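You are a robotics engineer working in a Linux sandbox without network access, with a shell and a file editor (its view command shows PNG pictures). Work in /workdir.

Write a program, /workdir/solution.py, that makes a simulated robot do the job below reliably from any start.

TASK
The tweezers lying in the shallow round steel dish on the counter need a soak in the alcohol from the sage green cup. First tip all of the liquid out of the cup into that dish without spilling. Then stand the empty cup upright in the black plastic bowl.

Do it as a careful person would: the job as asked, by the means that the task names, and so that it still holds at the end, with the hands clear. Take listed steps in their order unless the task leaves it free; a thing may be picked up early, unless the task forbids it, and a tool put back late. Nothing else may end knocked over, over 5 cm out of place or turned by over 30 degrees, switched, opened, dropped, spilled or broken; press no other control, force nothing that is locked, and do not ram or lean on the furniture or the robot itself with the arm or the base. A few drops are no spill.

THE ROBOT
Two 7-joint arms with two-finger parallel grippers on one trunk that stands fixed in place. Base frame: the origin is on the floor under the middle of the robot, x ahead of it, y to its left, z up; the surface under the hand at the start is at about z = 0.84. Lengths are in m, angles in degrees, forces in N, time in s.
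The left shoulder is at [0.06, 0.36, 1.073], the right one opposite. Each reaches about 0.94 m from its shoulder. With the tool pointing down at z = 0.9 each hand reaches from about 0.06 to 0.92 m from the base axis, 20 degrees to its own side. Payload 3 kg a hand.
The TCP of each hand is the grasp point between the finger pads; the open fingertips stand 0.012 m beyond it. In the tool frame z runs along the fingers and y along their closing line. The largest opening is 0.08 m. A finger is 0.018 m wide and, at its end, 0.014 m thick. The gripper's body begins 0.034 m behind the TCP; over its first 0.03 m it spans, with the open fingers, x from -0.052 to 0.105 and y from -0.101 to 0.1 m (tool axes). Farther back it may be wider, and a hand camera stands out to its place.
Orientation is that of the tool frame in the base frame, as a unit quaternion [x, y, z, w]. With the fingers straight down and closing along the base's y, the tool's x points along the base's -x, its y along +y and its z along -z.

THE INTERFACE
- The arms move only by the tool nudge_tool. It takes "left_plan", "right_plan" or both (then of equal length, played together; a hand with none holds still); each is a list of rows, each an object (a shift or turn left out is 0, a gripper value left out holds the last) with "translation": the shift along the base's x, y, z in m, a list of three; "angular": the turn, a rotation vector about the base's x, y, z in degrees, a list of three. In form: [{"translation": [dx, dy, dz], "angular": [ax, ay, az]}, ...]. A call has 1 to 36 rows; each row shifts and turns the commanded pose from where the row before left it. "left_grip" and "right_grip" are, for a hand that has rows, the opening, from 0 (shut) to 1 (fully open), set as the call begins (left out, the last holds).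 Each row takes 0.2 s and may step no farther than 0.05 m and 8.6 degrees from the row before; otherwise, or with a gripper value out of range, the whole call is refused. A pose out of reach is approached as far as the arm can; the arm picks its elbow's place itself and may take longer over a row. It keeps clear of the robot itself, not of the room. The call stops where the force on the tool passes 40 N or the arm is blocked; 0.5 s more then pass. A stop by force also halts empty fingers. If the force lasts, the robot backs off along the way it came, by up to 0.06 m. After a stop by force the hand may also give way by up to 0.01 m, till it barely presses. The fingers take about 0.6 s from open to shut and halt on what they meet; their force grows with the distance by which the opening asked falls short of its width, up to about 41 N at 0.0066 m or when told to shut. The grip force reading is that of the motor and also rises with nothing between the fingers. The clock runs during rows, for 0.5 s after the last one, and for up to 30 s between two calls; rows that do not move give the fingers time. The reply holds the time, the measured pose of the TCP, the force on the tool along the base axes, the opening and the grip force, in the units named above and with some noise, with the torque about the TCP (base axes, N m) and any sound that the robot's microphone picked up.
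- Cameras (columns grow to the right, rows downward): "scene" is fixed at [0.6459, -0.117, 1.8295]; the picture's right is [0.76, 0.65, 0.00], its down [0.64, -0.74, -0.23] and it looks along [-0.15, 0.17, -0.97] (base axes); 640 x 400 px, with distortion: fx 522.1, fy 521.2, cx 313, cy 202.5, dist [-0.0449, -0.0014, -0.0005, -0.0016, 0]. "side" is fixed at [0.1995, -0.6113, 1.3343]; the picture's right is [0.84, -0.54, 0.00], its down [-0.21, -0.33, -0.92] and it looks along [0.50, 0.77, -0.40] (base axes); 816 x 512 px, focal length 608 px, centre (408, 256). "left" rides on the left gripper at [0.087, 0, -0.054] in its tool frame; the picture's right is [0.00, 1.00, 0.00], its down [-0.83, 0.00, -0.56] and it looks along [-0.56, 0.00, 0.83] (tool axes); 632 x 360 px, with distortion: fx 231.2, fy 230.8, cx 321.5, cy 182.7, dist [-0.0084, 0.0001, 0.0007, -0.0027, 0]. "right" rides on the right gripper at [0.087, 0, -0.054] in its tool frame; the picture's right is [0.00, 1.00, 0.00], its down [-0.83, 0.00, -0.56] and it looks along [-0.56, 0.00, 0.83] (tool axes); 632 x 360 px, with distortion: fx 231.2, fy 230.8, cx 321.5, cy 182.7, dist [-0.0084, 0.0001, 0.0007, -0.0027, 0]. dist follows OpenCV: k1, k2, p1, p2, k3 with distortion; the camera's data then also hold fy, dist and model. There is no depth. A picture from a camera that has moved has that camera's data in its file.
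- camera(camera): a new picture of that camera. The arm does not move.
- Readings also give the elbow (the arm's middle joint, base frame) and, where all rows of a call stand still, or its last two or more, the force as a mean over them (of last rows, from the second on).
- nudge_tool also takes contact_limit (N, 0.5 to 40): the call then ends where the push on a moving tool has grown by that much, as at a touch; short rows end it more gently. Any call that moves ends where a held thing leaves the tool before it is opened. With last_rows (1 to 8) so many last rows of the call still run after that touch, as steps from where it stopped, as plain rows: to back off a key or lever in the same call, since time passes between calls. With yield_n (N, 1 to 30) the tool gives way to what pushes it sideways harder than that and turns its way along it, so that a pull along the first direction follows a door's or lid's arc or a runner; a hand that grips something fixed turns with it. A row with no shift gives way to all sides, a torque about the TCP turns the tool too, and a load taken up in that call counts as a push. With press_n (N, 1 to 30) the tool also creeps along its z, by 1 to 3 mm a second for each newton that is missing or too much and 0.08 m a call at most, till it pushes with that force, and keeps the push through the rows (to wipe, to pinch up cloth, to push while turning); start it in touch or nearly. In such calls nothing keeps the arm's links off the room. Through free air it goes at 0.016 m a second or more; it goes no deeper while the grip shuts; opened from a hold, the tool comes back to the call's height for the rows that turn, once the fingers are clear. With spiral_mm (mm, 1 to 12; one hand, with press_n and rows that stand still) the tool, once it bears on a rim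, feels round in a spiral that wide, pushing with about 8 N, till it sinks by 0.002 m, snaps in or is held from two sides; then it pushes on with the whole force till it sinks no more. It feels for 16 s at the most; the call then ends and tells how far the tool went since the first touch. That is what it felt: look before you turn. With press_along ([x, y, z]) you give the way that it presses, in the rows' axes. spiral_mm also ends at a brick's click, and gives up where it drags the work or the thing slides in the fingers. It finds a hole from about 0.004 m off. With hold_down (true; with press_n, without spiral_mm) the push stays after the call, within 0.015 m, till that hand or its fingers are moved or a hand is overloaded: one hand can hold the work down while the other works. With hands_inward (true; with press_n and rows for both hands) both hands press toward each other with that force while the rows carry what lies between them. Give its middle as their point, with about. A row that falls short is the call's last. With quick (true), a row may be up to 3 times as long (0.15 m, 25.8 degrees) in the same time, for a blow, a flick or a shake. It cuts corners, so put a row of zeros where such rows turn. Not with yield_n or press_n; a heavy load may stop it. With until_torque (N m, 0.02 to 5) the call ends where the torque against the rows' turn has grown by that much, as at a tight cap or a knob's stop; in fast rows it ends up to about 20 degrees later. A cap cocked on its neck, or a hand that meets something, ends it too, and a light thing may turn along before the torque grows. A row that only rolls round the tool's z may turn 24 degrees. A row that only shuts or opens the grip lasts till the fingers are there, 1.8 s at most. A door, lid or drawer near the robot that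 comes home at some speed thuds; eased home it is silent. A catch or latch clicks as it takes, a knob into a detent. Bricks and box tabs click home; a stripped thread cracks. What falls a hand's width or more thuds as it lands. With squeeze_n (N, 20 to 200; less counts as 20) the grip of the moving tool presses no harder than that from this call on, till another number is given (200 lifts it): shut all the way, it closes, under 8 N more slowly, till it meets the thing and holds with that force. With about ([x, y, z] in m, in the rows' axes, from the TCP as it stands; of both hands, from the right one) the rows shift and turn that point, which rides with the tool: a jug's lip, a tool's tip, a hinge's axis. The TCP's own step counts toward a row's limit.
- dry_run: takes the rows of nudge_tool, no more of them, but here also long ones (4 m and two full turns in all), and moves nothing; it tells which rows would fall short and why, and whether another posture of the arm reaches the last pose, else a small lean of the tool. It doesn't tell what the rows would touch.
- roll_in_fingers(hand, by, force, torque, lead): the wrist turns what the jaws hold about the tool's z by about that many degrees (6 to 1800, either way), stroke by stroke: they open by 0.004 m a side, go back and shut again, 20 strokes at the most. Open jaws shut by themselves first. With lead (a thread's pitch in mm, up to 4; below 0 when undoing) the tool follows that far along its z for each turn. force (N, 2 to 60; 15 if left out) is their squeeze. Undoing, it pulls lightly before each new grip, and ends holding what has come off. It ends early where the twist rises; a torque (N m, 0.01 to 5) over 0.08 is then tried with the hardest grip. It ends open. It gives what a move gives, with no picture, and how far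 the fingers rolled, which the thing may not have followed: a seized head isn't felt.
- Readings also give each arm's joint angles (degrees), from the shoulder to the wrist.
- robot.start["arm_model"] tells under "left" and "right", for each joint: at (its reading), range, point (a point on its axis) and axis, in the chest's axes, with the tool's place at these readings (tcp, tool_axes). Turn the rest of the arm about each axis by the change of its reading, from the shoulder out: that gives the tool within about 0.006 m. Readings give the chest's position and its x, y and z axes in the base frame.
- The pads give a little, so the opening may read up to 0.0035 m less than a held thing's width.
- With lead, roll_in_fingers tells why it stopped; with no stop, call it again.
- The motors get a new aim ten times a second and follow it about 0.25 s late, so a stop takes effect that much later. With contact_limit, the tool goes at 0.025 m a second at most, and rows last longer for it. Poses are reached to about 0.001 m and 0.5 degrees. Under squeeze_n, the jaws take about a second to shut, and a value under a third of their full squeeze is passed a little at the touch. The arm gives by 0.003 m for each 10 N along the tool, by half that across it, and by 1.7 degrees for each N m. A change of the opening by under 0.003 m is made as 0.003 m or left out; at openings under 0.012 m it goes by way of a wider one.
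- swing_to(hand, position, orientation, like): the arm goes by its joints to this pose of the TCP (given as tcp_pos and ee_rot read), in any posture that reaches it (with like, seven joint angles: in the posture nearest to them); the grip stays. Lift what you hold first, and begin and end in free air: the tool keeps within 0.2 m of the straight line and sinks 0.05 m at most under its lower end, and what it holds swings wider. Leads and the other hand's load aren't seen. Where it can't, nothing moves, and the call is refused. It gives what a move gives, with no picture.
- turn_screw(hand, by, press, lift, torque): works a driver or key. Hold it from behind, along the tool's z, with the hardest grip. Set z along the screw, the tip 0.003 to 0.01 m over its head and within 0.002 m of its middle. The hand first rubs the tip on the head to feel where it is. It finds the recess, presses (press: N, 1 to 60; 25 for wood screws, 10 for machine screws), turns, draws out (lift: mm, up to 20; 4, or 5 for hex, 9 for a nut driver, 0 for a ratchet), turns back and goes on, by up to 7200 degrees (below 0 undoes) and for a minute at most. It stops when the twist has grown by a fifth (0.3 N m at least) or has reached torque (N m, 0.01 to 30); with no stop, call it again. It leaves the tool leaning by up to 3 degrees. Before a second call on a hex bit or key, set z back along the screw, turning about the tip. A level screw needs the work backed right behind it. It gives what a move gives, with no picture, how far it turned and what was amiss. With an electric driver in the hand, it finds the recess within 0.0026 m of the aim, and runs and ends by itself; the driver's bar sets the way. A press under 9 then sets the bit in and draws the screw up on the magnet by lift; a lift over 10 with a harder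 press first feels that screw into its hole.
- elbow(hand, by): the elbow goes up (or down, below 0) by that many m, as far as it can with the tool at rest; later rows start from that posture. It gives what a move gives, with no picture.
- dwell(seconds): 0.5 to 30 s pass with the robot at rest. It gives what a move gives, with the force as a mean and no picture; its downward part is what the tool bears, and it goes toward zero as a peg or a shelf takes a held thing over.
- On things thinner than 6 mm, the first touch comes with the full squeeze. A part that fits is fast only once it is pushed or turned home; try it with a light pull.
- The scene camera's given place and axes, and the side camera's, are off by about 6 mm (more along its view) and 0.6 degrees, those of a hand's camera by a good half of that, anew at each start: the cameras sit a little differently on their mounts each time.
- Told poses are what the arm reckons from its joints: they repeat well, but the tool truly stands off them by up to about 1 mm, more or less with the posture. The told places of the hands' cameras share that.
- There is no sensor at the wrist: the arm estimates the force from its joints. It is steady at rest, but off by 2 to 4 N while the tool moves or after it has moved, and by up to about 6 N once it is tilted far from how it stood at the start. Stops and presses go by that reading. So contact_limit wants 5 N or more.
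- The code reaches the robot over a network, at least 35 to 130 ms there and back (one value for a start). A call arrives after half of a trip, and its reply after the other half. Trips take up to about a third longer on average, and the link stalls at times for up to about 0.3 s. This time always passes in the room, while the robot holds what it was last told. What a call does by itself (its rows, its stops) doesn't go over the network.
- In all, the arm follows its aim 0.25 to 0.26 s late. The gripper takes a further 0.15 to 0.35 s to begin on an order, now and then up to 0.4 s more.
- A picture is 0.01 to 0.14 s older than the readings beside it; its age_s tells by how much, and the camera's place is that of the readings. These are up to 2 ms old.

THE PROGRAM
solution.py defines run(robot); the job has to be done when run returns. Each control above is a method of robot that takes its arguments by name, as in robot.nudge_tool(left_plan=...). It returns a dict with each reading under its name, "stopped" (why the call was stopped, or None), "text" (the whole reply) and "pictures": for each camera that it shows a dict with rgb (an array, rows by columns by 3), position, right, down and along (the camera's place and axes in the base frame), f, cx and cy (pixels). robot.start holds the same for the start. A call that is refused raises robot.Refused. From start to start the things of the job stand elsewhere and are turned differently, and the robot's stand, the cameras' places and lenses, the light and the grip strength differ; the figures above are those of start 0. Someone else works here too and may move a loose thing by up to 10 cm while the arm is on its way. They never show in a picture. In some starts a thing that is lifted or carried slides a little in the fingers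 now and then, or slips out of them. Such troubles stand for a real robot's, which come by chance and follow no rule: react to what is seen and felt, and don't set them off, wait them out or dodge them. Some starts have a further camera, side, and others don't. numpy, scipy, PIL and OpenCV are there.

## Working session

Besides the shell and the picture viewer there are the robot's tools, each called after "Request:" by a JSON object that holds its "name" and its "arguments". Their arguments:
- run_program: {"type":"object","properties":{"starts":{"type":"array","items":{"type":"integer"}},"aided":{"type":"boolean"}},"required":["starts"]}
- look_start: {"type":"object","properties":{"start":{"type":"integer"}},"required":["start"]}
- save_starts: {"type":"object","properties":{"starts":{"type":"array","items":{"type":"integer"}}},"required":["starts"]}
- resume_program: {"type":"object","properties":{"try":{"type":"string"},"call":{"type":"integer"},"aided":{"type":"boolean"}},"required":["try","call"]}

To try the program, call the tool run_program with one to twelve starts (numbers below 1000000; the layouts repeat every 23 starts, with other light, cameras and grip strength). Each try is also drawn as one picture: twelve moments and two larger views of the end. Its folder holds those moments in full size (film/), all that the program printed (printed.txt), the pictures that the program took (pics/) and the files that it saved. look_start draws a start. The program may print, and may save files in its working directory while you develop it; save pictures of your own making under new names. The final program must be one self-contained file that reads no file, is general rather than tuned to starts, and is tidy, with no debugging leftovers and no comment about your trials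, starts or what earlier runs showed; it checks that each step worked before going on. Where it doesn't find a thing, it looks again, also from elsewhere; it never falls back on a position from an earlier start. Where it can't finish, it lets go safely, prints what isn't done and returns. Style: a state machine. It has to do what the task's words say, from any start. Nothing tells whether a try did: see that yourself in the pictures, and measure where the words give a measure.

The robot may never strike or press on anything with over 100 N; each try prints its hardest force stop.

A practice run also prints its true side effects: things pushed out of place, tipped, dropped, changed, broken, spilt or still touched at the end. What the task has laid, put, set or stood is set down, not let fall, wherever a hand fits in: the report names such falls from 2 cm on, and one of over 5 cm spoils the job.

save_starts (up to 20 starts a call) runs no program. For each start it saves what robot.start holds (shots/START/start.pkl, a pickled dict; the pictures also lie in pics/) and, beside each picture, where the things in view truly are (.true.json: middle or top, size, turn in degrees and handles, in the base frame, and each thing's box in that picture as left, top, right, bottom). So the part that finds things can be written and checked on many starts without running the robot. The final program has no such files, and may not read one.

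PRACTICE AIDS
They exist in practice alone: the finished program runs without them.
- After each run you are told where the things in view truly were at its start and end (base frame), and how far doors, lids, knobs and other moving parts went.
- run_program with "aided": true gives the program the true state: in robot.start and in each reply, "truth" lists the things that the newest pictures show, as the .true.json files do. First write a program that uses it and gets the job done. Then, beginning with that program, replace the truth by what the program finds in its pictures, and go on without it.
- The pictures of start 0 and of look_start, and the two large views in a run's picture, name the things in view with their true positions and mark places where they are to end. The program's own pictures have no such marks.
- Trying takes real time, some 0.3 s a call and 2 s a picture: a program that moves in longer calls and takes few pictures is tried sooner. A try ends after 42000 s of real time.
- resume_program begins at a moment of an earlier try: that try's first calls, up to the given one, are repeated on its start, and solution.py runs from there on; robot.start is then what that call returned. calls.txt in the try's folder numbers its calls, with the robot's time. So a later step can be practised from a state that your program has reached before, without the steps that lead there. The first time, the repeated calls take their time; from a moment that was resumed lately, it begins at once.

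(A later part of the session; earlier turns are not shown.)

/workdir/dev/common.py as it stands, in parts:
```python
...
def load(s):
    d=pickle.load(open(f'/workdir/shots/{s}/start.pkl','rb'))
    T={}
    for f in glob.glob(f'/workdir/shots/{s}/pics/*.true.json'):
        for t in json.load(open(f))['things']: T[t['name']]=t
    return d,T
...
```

View /workdir/dev/look122.png

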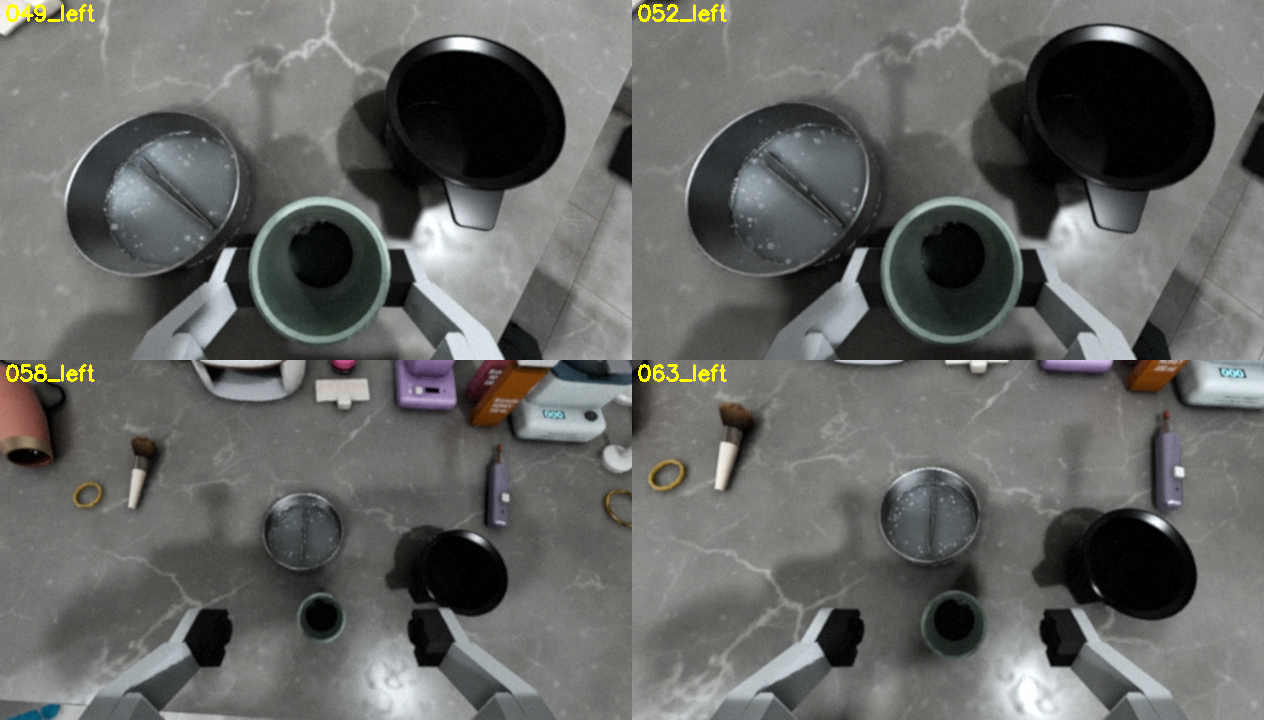

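Request:
{"name": "run_program", "arguments": {"starts": [1207,4513,9931,20488,57302,88815,140276,263941,399120,512777,730654,941389]}}

```text
start 1207: the program ran to its end; ended at 73 s after 49 calls; force stops 0; side effects: none; picture: runs/028_start1207/film.png
truly, at the start (base frame, m): sage tool cup middle [0.72, 0.336, 0.882], turned 143.0 degrees; steel instrument dish middle [0.8, 0.05, 0.856], turned 0.0 degrees; black tint bowl middle [0.675, -0.216, 0.868], turned -148.0 degrees; yellow hair tie middle [0.85, 0.41, 0.842], turned 0.0 degrees
truly, at the end (base frame, m): sage tool cup middle [0.686, -0.21, 0.886], turned 113.0 degrees; steel instrument dish middle [0.8, 0.05, 0.856], turned 0.0 degrees; black tint bowl middle [0.675, -0.216, 0.868], turned -148.0 degrees; nail drill switch middle [0.873, -0.258, 0.865], slid to 0.0 (shut 0.0, open 0.012); cordless nail drill middle [0.905, -0.264, 0.851], turned -100.0 degrees; steel tweezers middle [0.8, 0.048, 0.848], turned 0.0 degrees; sprung leg of the tweezers middle [0.798, 0.053, 0.848], turned to 0.0 degrees (shut 0.0, open 5.0); honey wax cartridge middle [1.04, -0.26, 0.908], turned -90.0 degrees; gold bangle middle [0.88, -0.48, 0.843], turned 0.0 degrees
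truly, parts that move: sprung leg of the tweezers turns from 0 (shut) to 5 (open) degrees: 0 at the start, 0 to 0 on the way, 0 at the end; hair dryer switch slides from 0 (shut) to 24 (open) mm: -0 at the start, -0 to -0 on the way, -0 at the end; top counter drawer slides from 0 (shut) to 380 (open) mm: 0 at the start, 0 to 0 on the way, 0 at the end; half-minute key slides from 0 (shut) to 2 (open) mm: -0 at the start, -0 to -0 on the way, -0 at the end; one-minute key slides from 0 (shut) to 2 (open) mm: -0 at the start, -0 to -0 on the way, -0 at the end; nail drill switch slides from 0 (shut) to 12 (open) mm: 0 at the start, 0 to 0 on the way, 0 at the end; wax heater switch slides from 0 (shut) to 12 (open) mm: 0 at the start, 0 to 0 on the way, 0 at the end; cleaner start key slides from 0 (shut) to 2 (open) mm: -0 at the start, -0 to -0 on the way, -0 at the end
Done: the liquid is in the dish and the empty cup stands in the bowl.

start 4513: the program ran to its end; ended at 58 s after 55 calls; force stops 0; side effects: none; picture: runs/028_start4513/film.png
truly, at the start (base frame, m): sage tool cup middle [0.675, 0.198, 0.882], turned -58.0 degrees; steel instrument dish middle [0.8, 0.1, 0.856], turned 0.0 degrees; black tint bowl middle [0.626, -0.008, 0.868], turned -63.0 degrees
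truly, at the end (base frame, m): sage tool cup middle [0.622, 0.002, 0.886], turned -52.0 degrees; steel instrument dish middle [0.8, 0.1, 0.856], turned 0.0 degrees; black tint bowl middle [0.626, -0.008, 0.868], turned -63.0 degrees; steel tweezers middle [0.8, 0.098, 0.848], turned 0.0 degrees; sprung leg of the tweezers middle [0.798, 0.103, 0.848], turned to 0.0 degrees (shut 0.0, open 5.0); nail drill switch middle [0.873, -0.208, 0.865], slid to 0.0 (shut 0.0, open 0.012); cordless nail drill middle [0.905, -0.214, 0.851], turned -100.0 degrees
truly, parts that move: sprung leg of the tweezers turns from 0 (shut) to 5 (open) degrees: 0 at the start, 0 to 0 on the way, 0 at the end; one-minute key slides from 0 (shut) to 2 (open) mm: -0 at the start, -0 to -0 on the way, -0 at the end; half-minute key slides from 0 (shut) to 2 (open) mm: -0 at the start, -0 to -0 on the way, -0 at the end; top counter drawer slides from 0 (shut) to 380 (open) mm: 0 at the start, 0 to 0 on the way, 0 at the end; nail drill switch slides from 0 (shut) to 12 (open) mm: 0 at the start, 0 to 0 on the way, 0 at the end
Done: the liquid is in the dish and the empty cup stands in the bowl.

start 9931: the program ran to its end; ended at 74 s after 45 calls; force stops 0; side effects: none; picture: runs/028_start9931/film.png
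truly, at the start (base frame, m): sage tool cup middle [0.79, 0.166, 0.882], turned 175.0 degrees; steel instrument dish middle [0.8, 0.05, 0.856], turned 0.0 degrees; black tint bowl middle [0.635, -0.327, 0.868], turned 2.0 degrees; sprung leg of the tweezers middle [0.798, 0.053, 0.848], turned to 0.0 degrees (shut 0.0, open 5.0); steel tweezers middle [0.8, 0.048, 0.848], turned 0.0 degrees; big kabuki brush middle [0.892, 0.328, 0.853], turned -90.0 degrees; nail drill switch middle [0.873, -0.258, 0.865], slid to 0.0 (shut 0.0, open 0.012); yellow hair tie middle [0.85, 0.41, 0.842], turned 0.0 degrees; cordless nail drill middle [0.905, -0.264, 0.851], turned -100.0 degrees; gold bangle middle [0.88, -0.48, 0.843], turned 0.0 degrees
truly, at the end (base frame, m): sage tool cup middle [0.626, -0.328, 0.886], turned 124.0 degrees; steel instrument dish middle [0.8, 0.05, 0.856], turned 0.0 degrees; black tint bowl middle [0.635, -0.327, 0.868], turned 2.0 degrees; nail drill switch middle [0.873, -0.258, 0.865], slid to 0.0 (shut 0.0, open 0.012); cordless nail drill middle [0.905, -0.264, 0.851], turned -100.0 degrees; gold bangle middle [0.88, -0.48, 0.843], turned 0.0 degrees; new brush head middle [0.973, -0.49, 0.894], turned -90.0 degrees; worn brush head middle [0.988, -0.56, 1.039], turned -90.0 degrees
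truly, parts that move: sprung leg of the tweezers turns from 0 (shut) to 5 (open) degrees: 0 at the start, 0 to 0 on the way, 0 at the end; nail drill switch slides from 0 (shut) to 12 (open) mm: 0 at the start, 0 to 0 on the way, 0 at the end; one-minute key slides from 0 (shut) to 2 (open) mm: -0 at the start, -0 to -0 on the way, -0 at the end; half-minute key slides from 0 (shut) to 2 (open) mm: -0 at the start, -0 to -0 on the way, -0 at the end; wax heater switch slides from 0 (shut) to 12 (open) mm: 0 at the start, 0 to 0 on the way, 0 at the end; cleaner start key slides from 0 (shut) to 2 (open) mm: -0 at the start, -0 to -0 on the way, -0 at the end
Done: the liquid is in the dish and the empty cup stands in the bowl.

start 20488: the program ran to its end; ended at 71 s after 45 calls; force stops 0; side effects: none; picture: runs/028_start20488/film.png
truly, at the start (base frame, m): sage tool cup middle [0.79, 0.166, 0.882], turned 175.0 degrees; steel instrument dish middle [0.8, 0.05, 0.856], turned 0.0 degrees; black tint bowl middle [0.635, -0.327, 0.868], turned 2.0 degrees; sprung leg of the tweezers middle [0.798, 0.053, 0.848], turned to 0.0 degrees (shut 0.0, open 5.0); steel tweezers middle [0.8, 0.048, 0.848], turned 0.0 degrees; nail drill switch middle [0.873, -0.258, 0.865], slid to 0.0 (shut 0.0, open 0.012)
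truly, at the end (base frame, m): sage tool cup middle [0.626, -0.327, 0.886], turned 123.0 degrees; steel instrument dish middle [0.8, 0.05, 0.856], turned 0.0 degrees; black tint bowl middle [0.635, -0.327, 0.868], turned 2.0 degrees; nail drill switch middle [0.873, -0.258, 0.865], slid to 0.0 (shut 0.0, open 0.012); cordless nail drill middle [0.905, -0.264, 0.851], turned -100.0 degrees; gold bangle middle [0.88, -0.48, 0.843], turned 0.0 degrees; new brush head middle [0.973, -0.49, 0.894], turned -90.0 degrees; worn brush head middle [0.988, -0.56, 1.039], turned -90.0 degrees
truly, parts that move: sprung leg of the tweezers turns from 0 (shut) to 5 (open) degrees: 0 at the start, 0 to 0 on the way, 0 at the end; nail drill switch slides from 0 (shut) to 12 (open) mm: 0 at the start, 0 to 0 on the way, 0 at the end; one-minute key slides from 0 (shut) to 2 (open) mm: -0 at the start, -0 to -0 on the way, -0 at the end; half-minute key slides from 0 (shut) to 2 (open) mm: -0 at the start, -0 to -0 on the way, -0 at the end; wax heater switch slides from 0 (shut) to 12 (open) mm: 0 at the start, 0 to 0 on the way, 0 at the end; cleaner start key slides from 0 (shut) to 2 (open) mm: -0 at the start, -0 to -0 on the way, -0 at the end
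Done: the liquid is in the dish and the empty cup stands in the bowl.

start 57302: the program ran to its end; ended at 65 s after 44 calls; force stops 0; side effects: none; picture: runs/028_start57302/film.png
truly, at the start (base frame, m): sage tool cup middle [0.605, -0.006, 0.882], turned -167.0 degrees; steel instrument dish middle [0.8, 0.0, 0.856], turned 0.0 degrees; black tint bowl middle [0.639, -0.262, 0.868], turned -68.0 degrees; sprung leg of the tweezers middle [0.798, 0.003, 0.848], turned to 0.0 degrees (shut 0.0, open 5.0); steel tweezers middle [0.8, -0.002, 0.848], turned 0.0 degrees; big kabuki brush middle [0.892, 0.278, 0.853], turned -90.0 degrees
truly, at the end (base frame, m): sage tool cup middle [0.64, -0.254, 0.886], turned 164.0 degrees; steel instrument dish middle [0.8, 0.0, 0.856], turned 0.0 degrees; black tint bowl middle [0.639, -0.262, 0.868], turned -68.0 degrees; nail drill switch middle [0.873, -0.308, 0.865], slid to 0.0 (shut 0.0, open 0.012); cordless nail drill middle [0.905, -0.314, 0.851], turned -100.0 degrees; steel tweezers middle [0.8, -0.002, 0.848], turned 0.0 degrees; sprung leg of the tweezers middle [0.798, 0.003, 0.848], turned to 0.0 degrees (shut 0.0, open 5.0); gold bangle middle [0.88, -0.53, 0.843], turned 0.0 degrees
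truly, parts that move: sprung leg of the tweezers turns from 0 (shut) to 5 (open) degrees: 0 at the start, 0 to 0 on the way, 0 at the end; nail drill switch slides from 0 (shut) to 12 (open) mm: 0 at the start, 0 to 0 on the way, 0 at the end; one-minute key slides from 0 (shut) to 2 (open) mm: -0 at the start, -0 to -0 on the way, -0 at the end; half-minute key slides from 0 (shut) to 2 (open) mm: -0 at the start, -0 to -0 on the way, -0 at the end; wax heater switch slides from 0 (shut) to 12 (open) mm: 0 at the start, 0 to 0 on the way, 0 at the end; cleaner start key slides from 0 (shut) to 2 (open) mm: -0 at the start, -0 to -0 on the way, -0 at the end
Done: the liquid is in the dish and the empty cup stands in the bowl.

start 88815: the program ran to its end; ended at 86 s after 83 calls; force stops 0; side effects: none; picture: runs/028_start88815/film.png
truly, at the start (base frame, m): sage tool cup middle [0.654, 0.225, 0.882], turned 69.0 degrees; steel instrument dish middle [0.8, 0.1, 0.856], turned 0.0 degrees; black tint bowl middle [0.628, 0.075, 0.868], turned -58.0 degrees; nail drill switch middle [0.873, -0.208, 0.865], slid to 0.0 (shut 0.0, open 0.012); cordless nail drill middle [0.905, -0.214, 0.851], turned -100.0 degrees; steel tweezers middle [0.8, 0.098, 0.848], turned 0.0 degrees; sprung leg of the tweezers middle [0.798, 0.103, 0.848], turned to 0.0 degrees (shut 0.0, open 5.0)
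truly, at the end (base frame, m): sage tool cup middle [0.622, 0.084, 0.886], turned 86.0 degrees; steel instrument dish middle [0.8, 0.1, 0.856], turned 0.0 degrees; black tint bowl middle [0.628, 0.075, 0.868], turned -58.0 degrees; steel tweezers middle [0.8, 0.098, 0.848], turned 0.0 degrees; sprung leg of the tweezers middle [0.798, 0.103, 0.848], turned to 0.0 degrees (shut 0.0, open 5.0); nail drill switch middle [0.873, -0.208, 0.865], slid to 0.0 (shut 0.0, open 0.012)
truly, parts that move: nail drill switch slides from 0 (shut) to 12 (open) mm: 0 at the start, 0 to 0 on the way, 0 at the end; sprung leg of the tweezers turns from 0 (shut) to 5 (open) degrees: 0 at the start, 0 to 0 on the way, 0 at the end; top counter drawer slides from 0 (shut) to 380 (open) mm: 0 at the start, 0 to 0 on the way, 0 at the end; one-minute key slides from 0 (shut) to 2 (open) mm: -0 at the start, -0 to -0 on the way, -0 at the end; half-minute key slides from 0 (shut) to 2 (open) mm: -0 at the start, -0 to -0 on the way, -0 at the end; wax heater switch slides from 0 (shut) to 12 (open) mm: 0 at the start, 0 to 0 on the way, 0 at the end
Done: the liquid is in the dish and the empty cup stands in the bowl.

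start 140276: the program ran to its end; ended at 69 s after 50 calls; force stops 0; side effects: none; picture: runs/028_start140276/film.png
truly, at the start (base frame, m): sage tool cup middle [0.683, 0.324, 0.882], turned -71.0 degrees; steel instrument dish middle [0.8, 0.05, 0.856], turned 0.0 degrees; black tint bowl middle [0.67, -0.142, 0.868], turned -27.0 degrees; steel tweezers middle [0.8, 0.048, 0.848], turned 0.0 degrees; sprung leg of the tweezers middle [0.798, 0.053, 0.848], turned to 0.0 degrees (shut 0.0, open 5.0)
truly, at the end (base frame, m): sage tool cup middle [0.66, -0.137, 0.886], turned -92.0 degrees; steel instrument dish middle [0.8, 0.05, 0.856], turned 0.0 degrees; black tint bowl middle [0.67, -0.142, 0.868], turned -27.0 degrees; nail drill switch middle [0.873, -0.258, 0.865], slid to 0.0 (shut 0.0, open 0.012); steel tweezers middle [0.8, 0.048, 0.848], turned 0.0 degrees; sprung leg of the tweezers middle [0.798, 0.053, 0.848], turned to 0.0 degrees (shut 0.0, open 5.0); cordless nail drill middle [0.905, -0.264, 0.851], turned -100.0 degrees; honey wax cartridge middle [1.04, -0.26, 0.908], turned -90.0 degrees
truly, parts that move: sprung leg of the tweezers turns from 0 (shut) to 5 (open) degrees: 0 at the start, 0 to 0 on the way, 0 at the end; top counter drawer slides from 0 (shut) to 380 (open) mm: 0 at the start, 0 to 0 on the way, 0 at the end; hair dryer switch slides from 0 (shut) to 24 (open) mm: -0 at the start, -0 to -0 on the way, -0 at the end; half-minute key slides from 0 (shut) to 2 (open) mm: -0 at the start, -0 to -0 on the way, -0 at the end; one-minute key slides from 0 (shut) to 2 (open) mm: -0 at the start, -0 to -0 on the way, -0 at the end; nail drill switch slides from 0 (shut) to 12 (open) mm: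 0 at the start, 0 to 0 on the way, 0 at the end; wax heater switch slides from 0 (shut) to 12 (open) mm: 0 at the start, 0 to 0 on the way, 0 at the end
Done: the liquid is in the dish and the empty cup stands in the bowl.

start 263941: the program ran to its end; ended at 75 s after 48 calls; force stops 0; side effects: none; picture: runs/028_start263941/film.png
truly, at the start (base frame, m): sage tool cup middle [0.588, 0.299, 0.882], turned 22.0 degrees; steel instrument dish middle [0.8, 0.05, 0.856], turned 0.0 degrees; black tint bowl middle [0.627, -0.294, 0.868], turned 85.0 degrees; sprung leg of the tweezers middle [0.798, 0.053, 0.848], turned to 0.0 degrees (shut 0.0, open 5.0); steel tweezers middle [0.8, 0.048, 0.848], turned 0.0 degrees; nail drill switch middle [0.873, -0.258, 0.865], slid to 0.0 (shut 0.0, open 0.012)
truly, at the end (base frame, m): sage tool cup middle [0.626, -0.305, 0.886], turned -21.0 degrees; steel instrument dish middle [0.8, 0.05, 0.856], turned 0.0 degrees; black tint bowl middle [0.627, -0.294, 0.868], turned 85.0 degrees; nail drill switch middle [0.873, -0.258, 0.865], slid to 0.0 (shut 0.0, open 0.012); cordless nail drill middle [0.905, -0.264, 0.851], turned -100.0 degrees; gold bangle middle [0.88, -0.48, 0.843], turned 0.0 degrees; new brush head middle [0.973, -0.49, 0.894], turned -90.0 degrees; worn brush head middle [0.988, -0.56, 1.039], turned -90.0 degrees
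truly, parts that move: sprung leg of the tweezers turns from 0 (shut) to 5 (open) degrees: 0 at the start, 0 to 0 on the way, 0 at the end; nail drill switch slides from 0 (shut) to 12 (open) mm: 0 at the start, 0 to 0 on the way, 0 at the end; top counter drawer slides from 0 (shut) to 380 (open) mm: 0 at the start, 0 to 0 on the way, 0 at the end; wax heater switch slides from 0 (shut) to 12 (open) mm: 0 at the start, 0 to 0 on the way, 0 at the end; one-minute key slides from 0 (shut) to 2 (open) mm: -0 at the start, -0 to -0 on the way, -0 at the end; half-minute key slides from 0 (shut) to 2 (open) mm: -0 at the start, -0 to -0 on the way, -0 at the end
Done: the liquid is in the dish and the empty cup stands in the bowl.

start 399120: the program ran to its end; ended at 101 s after 74 calls; force stops 0; side effects: none; picture: runs/028_start399120/film.png
truly, at the start (base frame, m): sage tool cup middle [0.972, 0.181, 0.882], turned 148.0 degrees; steel instrument dish middle [0.8, 0.05, 0.856], turned 0.0 degrees; black tint bowl middle [0.607, -0.164, 0.868], turned 100.0 degrees; sprung leg of the tweezers middle [0.798, 0.053, 0.848], turned to 0.0 degrees (shut 0.0, open 5.0); steel tweezers middle [0.8, 0.048, 0.848], turned 0.0 degrees; big kabuki brush middle [0.892, 0.328, 0.853], turned -90.0 degrees; yellow hair tie middle [0.85, 0.41, 0.842], turned 0.0 degrees; nail drill switch middle [0.873, -0.258, 0.865], slid to 0.0 (shut 0.0, open 0.012)
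truly, at the end (base frame, m): sage tool cup middle [0.609, -0.175, 0.886], turned 85.0 degrees; steel instrument dish middle [0.8, 0.05, 0.856], turned 0.0 degrees; black tint bowl middle [0.607, -0.164, 0.868], turned 100.0 degrees; nail drill switch middle [0.873, -0.258, 0.865], slid to 0.0 (shut 0.0, open 0.012); steel tweezers middle [0.8, 0.048, 0.848], turned 0.0 degrees; cordless nail drill middle [0.905, -0.264, 0.851], turned -100.0 degrees; sprung leg of the tweezers middle [0.798, 0.053, 0.848], turned to 0.0 degrees (shut 0.0, open 5.0)
truly, parts that move: sprung leg of the tweezers turns from 0 (shut) to 5 (open) degrees: 0 at the start, 0 to 0 on the way, 0 at the end; nail drill switch slides from 0 (shut) to 12 (open) mm: 0 at the start, 0 to 0 on the way, 0 at the end; one-minute key slides from 0 (shut) to 2 (open) mm: -0 at the start, -0 to -0 on the way, -0 at the end; half-minute key slides from 0 (shut) to 2 (open) mm: -0 at the start, -0 to -0 on the way, -0 at the end; wax heater switch slides from 0 (shut) to 12 (open) mm: 0 at the start, 0 to 0 on the way, 0 at the end
TO_DISH: the cup doesn't sit firmly in the fingers
Done: the liquid is in the dish and the empty cup stands in the bowl.

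start 512777: the program ran to its end; ended at 72 s after 64 calls; force stops 0; side effects: none; picture: runs/028_start512777/film.png
truly, at the start (base frame, m): sage tool cup middle [0.859, 0.163, 0.882], turned 50.0 degrees; steel instrument dish middle [0.8, 0.05, 0.856], turned 0.0 degrees; black tint bowl middle [0.644, -0.208, 0.868], turned -98.0 degrees; nail drill switch middle [0.873, -0.258, 0.865], slid to 0.0 (shut 0.0, open 0.012); sprung leg of the tweezers middle [0.798, 0.053, 0.848], turned to 0.0 degrees (shut 0.0, open 5.0); steel tweezers middle [0.8, 0.048, 0.848], turned 0.0 degrees; cordless nail drill middle [0.905, -0.264, 0.851], turned -100.0 degrees; yellow hair tie middle [0.85, 0.41, 0.842], turned 0.0 degrees; big kabuki brush middle [0.892, 0.328, 0.853], turned -90.0 degrees
truly, at the end (base frame, m): sage tool cup middle [0.648, -0.198, 0.886], turned 46.0 degrees; steel instrument dish middle [0.8, 0.05, 0.856], turned 0.0 degrees; black tint bowl middle [0.644, -0.208, 0.868], turned -98.0 degrees; nail drill switch middle [0.873, -0.258, 0.865], slid to 0.0 (shut 0.0, open 0.012); cordless nail drill middle [0.905, -0.264, 0.851], turned -100.0 degrees; steel tweezers middle [0.8, 0.048, 0.848], turned 0.0 degrees; sprung leg of the tweezers middle [0.798, 0.053, 0.848], turned to 0.0 degrees (shut 0.0, open 5.0); honey wax cartridge middle [1.04, -0.26, 0.908], turned -90.0 degrees; gold bangle middle [0.88, -0.48, 0.843], turned 0.0 degrees
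truly, parts that move: nail drill switch slides from 0 (shut) to 12 (open) mm: 0 at the start, 0 to 0 on the way, 0 at the end; sprung leg of the tweezers turns from 0 (shut) to 5 (open) degrees: 0 at the start, 0 to 0 on the way, 0 at the end; one-minute key slides from 0 (shut) to 2 (open) mm: -0 at the start, -0 to -0 on the way, -0 at the end; half-minute key slides from 0 (shut) to 2 (open) mm: -0 at the start, -0 to -0 on the way, -0 at the end; wax heater switch slides from 0 (shut) to 12 (open) mm: 0 at the start, 0 to 0 on the way, 0 at the end; cleaner start key slides from 0 (shut) to 2 (open) mm: -0 at the start, -0 to -0 on the way, -0 at the end
Done: the liquid is in the dish and the empty cup stands in the bowl.

start 730654: the program ran to its end; ended at 61 s after 45 calls; force stops 0; side effects: none; picture: runs/028_start730654/film.png
truly, at the start (base frame, m): sage tool cup middle [0.66, 0.054, 0.882], turned -45.0 degrees; steel instrument dish middle [0.8, 0.05, 0.856], turned 0.0 degrees; black tint bowl middle [0.635, -0.234, 0.868], turned 136.0 degrees; nail drill switch middle [0.873, -0.258, 0.865], slid to 0.0 (shut 0.0, open 0.012)
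truly, at the end (base frame, m): sage tool cup middle [0.643, -0.242, 0.886], turned -49.0 degrees; steel instrument dish middle [0.8, 0.05, 0.856], turned 0.0 degrees; black tint bowl middle [0.635, -0.234, 0.868], turned 136.0 degrees; nail drill switch middle [0.873, -0.258, 0.865], slid to 0.0 (shut 0.0, open 0.012); cordless nail drill middle [0.905, -0.264, 0.851], turned -100.0 degrees; steel tweezers middle [0.8, 0.048, 0.848], turned 0.0 degrees; sprung leg of the tweezers middle [0.798, 0.053, 0.848], turned to 0.0 degrees (shut 0.0, open 5.0); gold bangle middle [0.88, -0.48, 0.843], turned 0.0 degrees; honey wax cartridge middle [1.04, -0.26, 0.908], turned -90.0 degrees
truly, parts that move: nail drill switch slides from 0 (shut) to 12 (open) mm: 0 at the start, 0 to 0 on the way, 0 at the end; sprung leg of the tweezers turns from 0 (shut) to 5 (open) degrees: 0 at the start, 0 to 0 on the way, 0 at the end; wax heater switch slides from 0 (shut) to 12 (open) mm: 0 at the start, 0 to 0 on the way, 0 at the end; one-minute key slides from 0 (shut) to 2 (open) mm: -0 at the start, -0 to -0 on the way, -0 at the end; half-minute key slides from 0 (shut) to 2 (open) mm: -0 at the start, -0 to -0 on the way, -0 at the end; cleaner start key slides from 0 (shut) to 2 (open) mm: -0 at the start, -0 to -0 on the way, -0 at the end
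Done: the liquid is in the dish and the empty cup stands in the bowl.

start 941389: the program ran to its end; ended at 75 s after 55 calls; force stops 0; side effects: none; picture: runs/028_start941389/film.png
truly, at the start (base frame, m): sage tool cup middle [0.683, 0.324, 0.882], turned -71.0 degrees; steel instrument dish middle [0.8, 0.05, 0.856], turned 0.0 degrees; black tint bowl middle [0.67, -0.142, 0.868], turned -27.0 degrees
truly, at the end (base frame, m): sage tool cup middle [0.66, -0.137, 0.886], turned -92.0 degrees; steel instrument dish middle [0.8, 0.05, 0.856], turned 0.0 degrees; black tint bowl middle [0.67, -0.142, 0.868], turned -27.0 degrees; nail drill switch middle [0.873, -0.258, 0.865], slid to 0.0 (shut 0.0, open 0.012); steel tweezers middle [0.8, 0.048, 0.848], turned 0.0 degrees; sprung leg of the tweezers middle [0.798, 0.053, 0.848], turned to 0.0 degrees (shut 0.0, open 5.0); cordless nail drill middle [0.905, -0.264, 0.851], turned -100.0 degrees; honey wax cartridge middle [1.04, -0.26, 0.908], turned -90.0 degrees
truly, parts that move: sprung leg of the tweezers turns from 0 (shut) to 5 (open) degrees: 0 at the start, 0 to 0 on the way, 0 at the end; top counter drawer slides from 0 (shut) to 380 (open) mm: 0 at the start, 0 to 0 on the way, 0 at the end; hair dryer switch slides from 0 (shut) to 24 (open) mm: -0 at the start, -0 to -0 on the way, -0 at the end; half-minute key slides from 0 (shut) to 2 (open) mm: -0 at the start, -0 to -0 on the way, -0 at the end; one-minute key slides from 0 (shut) to 2 (open) mm: -0 at the start, -0 to -0 on the way, -0 at the end; nail drill switch slides from 0 (shut) to 12 (open) mm: 0 at the start, 0 to 0 on the way, 0 at the end; wax heater switch slides from 0 (shut) to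 12 (open) mm: 0 at the start, 0 to 0 on the way, 0 at the end
Done: the liquid is in the dish and the empty cup stands in the bowl.
```

```bash
cd /workdir; python3 dev/sheet_final.py 028 dev/final_028.png 1207:0.8:0.05 4513:0.8:0.1 9931:0.8:0.05 20488:0.8:0.05 57302:0.8:0 88815:0.8:0.1 140276:0.8:0.05 263941:0.8:0.05 399120:0.8:0.05 512777:0.8:0.05 730654:0.8:0.05 941389:0.8:0.05; md5sum solution.py runs/02[678]_start*/solution.py | cut -d' ' -f1 | sort | uniq -c; grep -l "firmly" runs/02[678]_start*/printed.txt; cat runs/02[678]_start*/printed.txt | sort | uniq -c
```

```text
     37 33d7ab7851358ab82c8cc34e3bdb8fa9
runs/026_start102/printed.txt
runs/026_start107/printed.txt
runs/026_start110/printed.txt
runs/027_start112/printed.txt
runs/027_start118/printed.txt
runs/027_start122/printed.txt
runs/028_start399120/printed.txt
     36 Done: the liquid is in the dish and the empty cup stands in the bowl.
      1 TO_BOWL: the cup doesn't sit firmly in the fingers
      8 TO_DISH: the cup doesn't sit firmly in the fingers
```

View /workdir/dev/final_028.png

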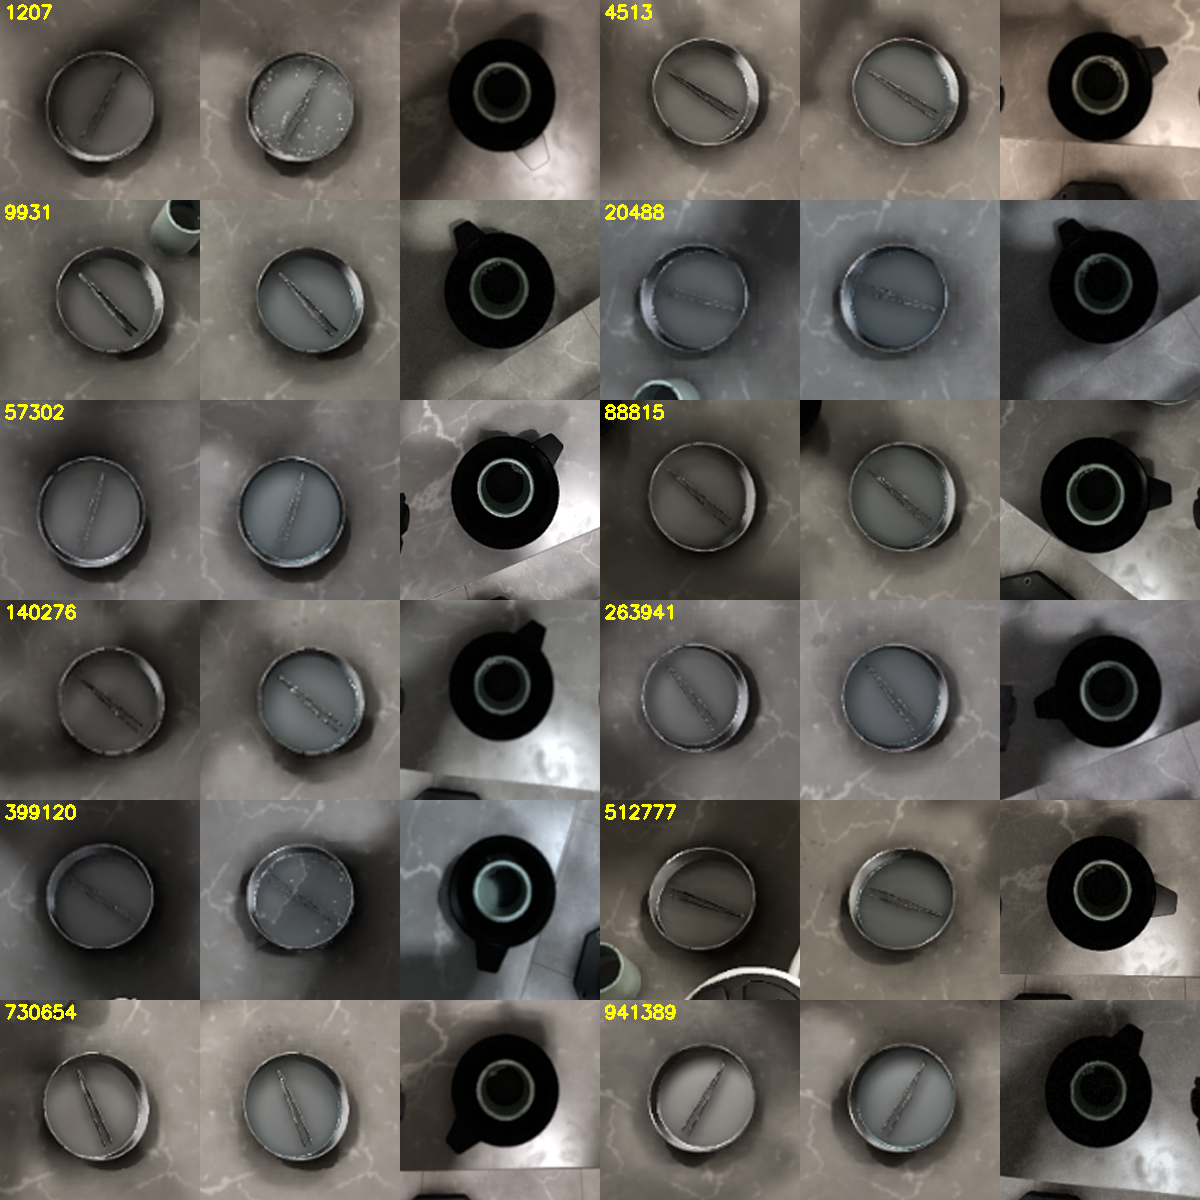

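```bash
cd /workdir; python3 - <<'E'
import cv2, json, glob, numpy as np, re
def proj(c,p):
    A=np.array([c[k] for k in('right','down','along')]); x,y,z=A@(np.array(p)-c['position'])
    return c['f']*x/z+c['cx'], c['f']*y/z+c['cy'], z
rows=[]
for d,dish in (('028_start399120',(0.8,0.05)),('028_start1207',(0.8,0.05)),('027_start122',(0.85,0.05)),('028_start512777',(0.8,0.05))):
    fs=[f for f in sorted(glob.glob(f'runs/{d}/pics/*_left.png'))]
    cs=[json.load(open(f[:-4]+'.json')) for f in fs]
    tilt=[c['along'][2] for c in cs]
    k=int(np.argmax(tilt))          # the look at full tilt
    t=[]
    for i in (k-1,k,k+1,k+2):
        im=cv2.imread(fs[i]); u,v,z=proj(cs[i],[*dish,0.85]); r=cs[i]['f']*0.1/z; s=320
        if i==k: u,v,r=320,200,170
        M=np.array([[s/(2*r),0,s/2-u*s/(2*r)],[0,s/(2*r),s/2-v*s/(2*r)]])
        o=cv2.warpAffine(im,M,(s,s),flags=cv2.INTER_CUBIC)
        o=np.clip(o*(150/np.percentile(o,80)),0,255).astype(np.uint8)
        cv2.putText(o,d[9:]+' '+fs[i][-12:-9],(4,18),0,0.55,(0,255,255),2); t.append(o)
    rows.append(np.hstack(t))
cv2.imwrite('dev/speckle.png',np.vstack(rows))
E
```

```text
(no output)
```

View /workdir/dev/speckle.png

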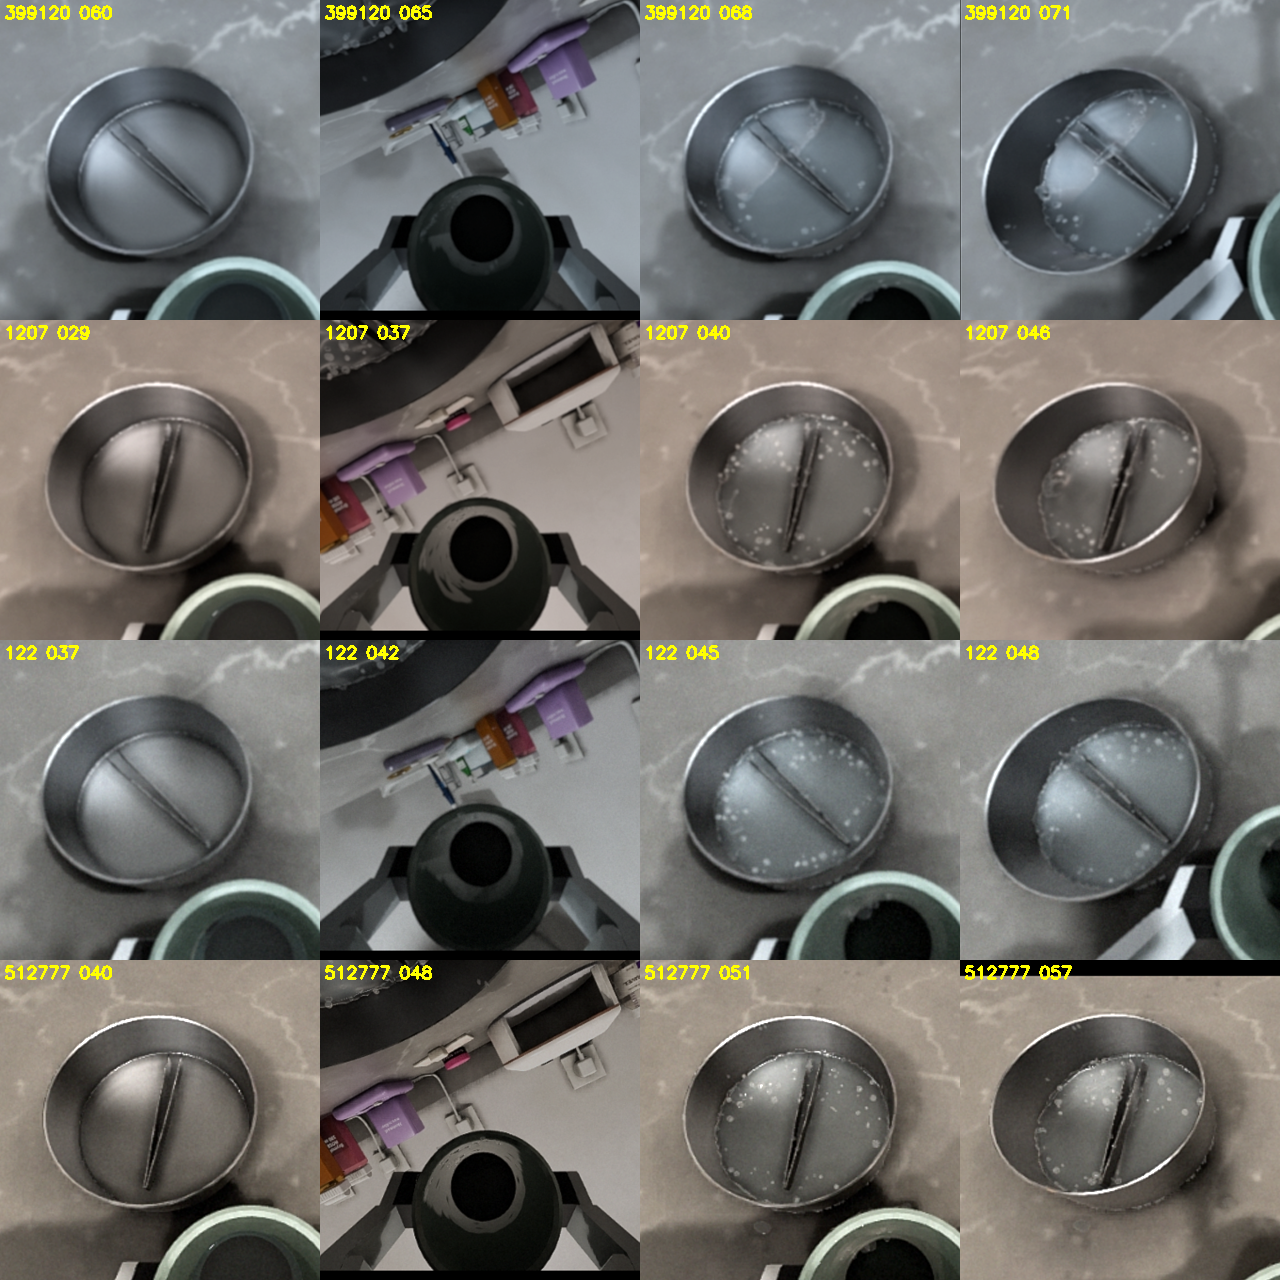

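```bash
cd /workdir; python3 - <<'E'
import cv2, json, glob, numpy as np
def proj(c,p):
    A=np.array([c[k] for k in('right','down','along')]); q=(p-c['position'])@A.T
    x,y=q[...,0]/q[...,2],q[...,1]/q[...,2]
    k1,k2,p1,p2,_=c.get('dist',[0]*5); r2=x*x+y*y; g=1+r2*(k1+r2*k2)
    return np.stack([c['f']*(x*g+2*p1*x*y+p2*(r2+2*x*x))+c['cx'],c.get('fy',c['f'])*(y*g+2*p2*x*y+p1*(r2+2*y*y))+c['cy']],-1).astype(np.float32)
rows=[]
for d,dish in (('028_start512777',(0.8,0.05)),('028_start88815',(0.8,0.1)),('028_start4513',(0.8,0.1)),('027_start122',(0.85,0.05))):
    fs=sorted(glob.glob(f'runs/{d}/pics/*_left.png'))
    cs=[json.load(open(f[:-4]+'.json')) for f in fs]
    k=int(np.argmax([c['along'][2] for c in cs]))
    s=320; g=np.linspace(0.12,-0.12,s)
    P=np.stack([dish[0]+g[:,None]+0*g[None],dish[1]+g[None]+0*g[:,None],np.full((s,s),0.84)],-1)
    t=[]
    for i in (k-1,k+1,min(k+3,len(fs)-2),len(fs)-1):
        o=cv2.remap(cv2.imread(fs[i]),proj(cs[i],P),None,cv2.INTER_CUBIC)
        o=np.clip(o*(160/np.percentile(o,80)),0,255).astype(np.uint8)
        cv2.putText(o,d[9:]+' '+fs[i][-12:-9],(4,18),0,0.55,(0,255,255),2); t.append(o)
    rows.append(np.hstack(t))
cv2.imwrite('dev/fringe.png',np.vstack(rows))
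E
```

```text
(no output)
```

View /workdir/dev/fringe.png

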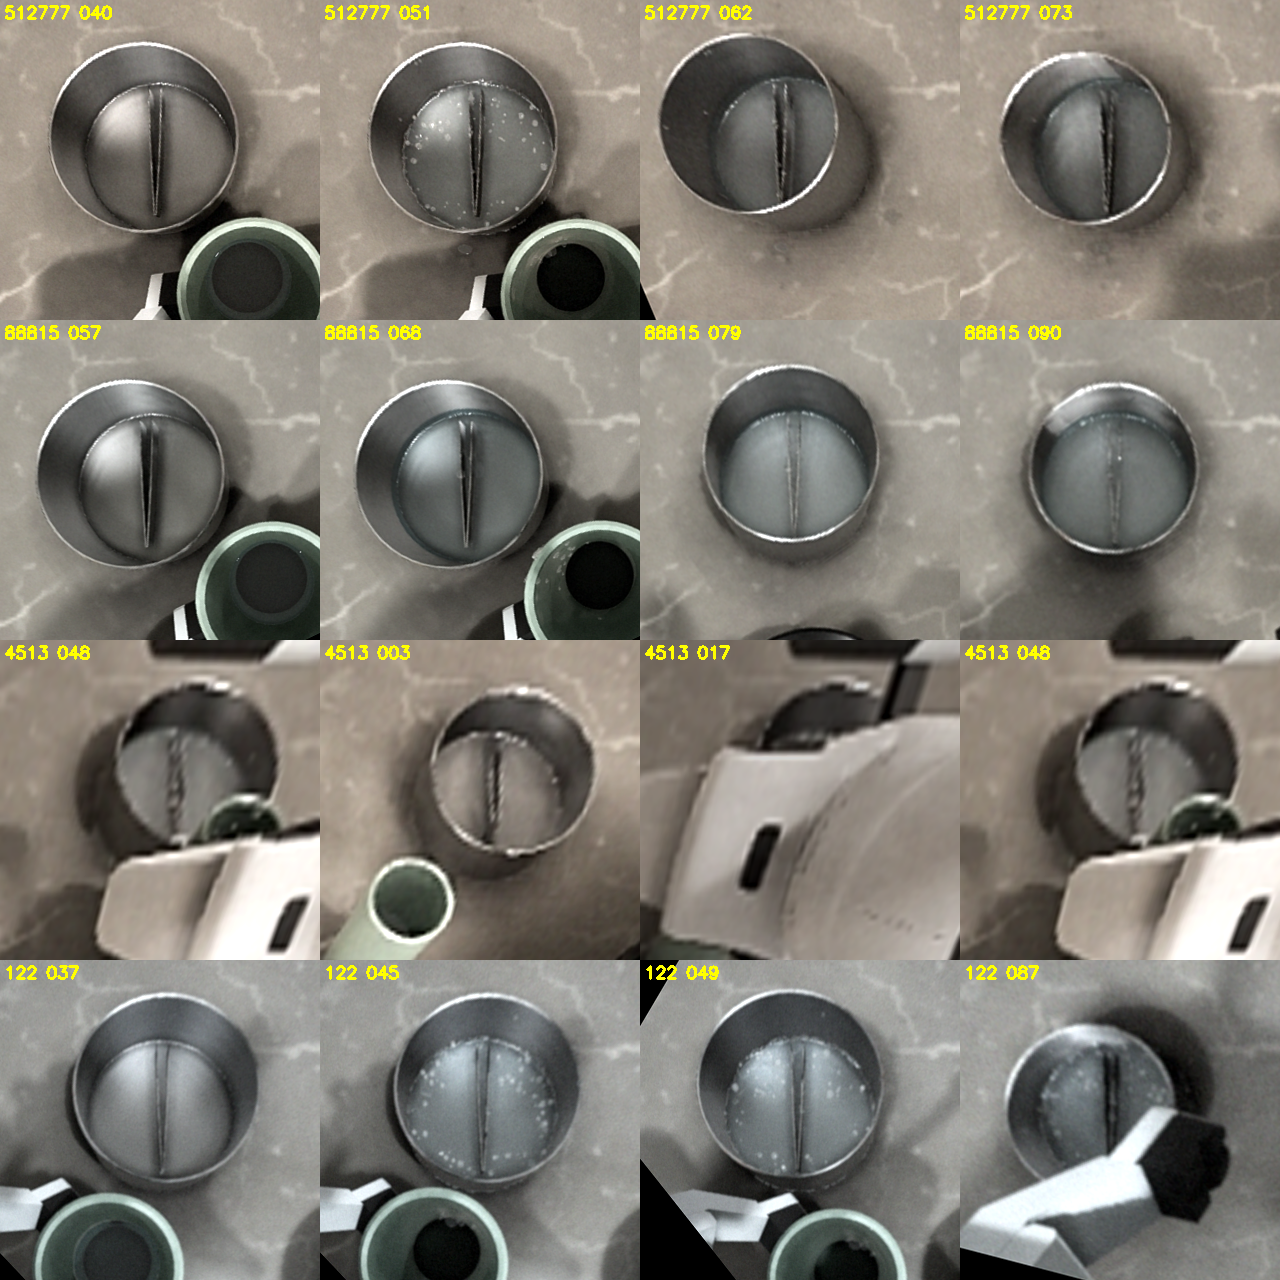

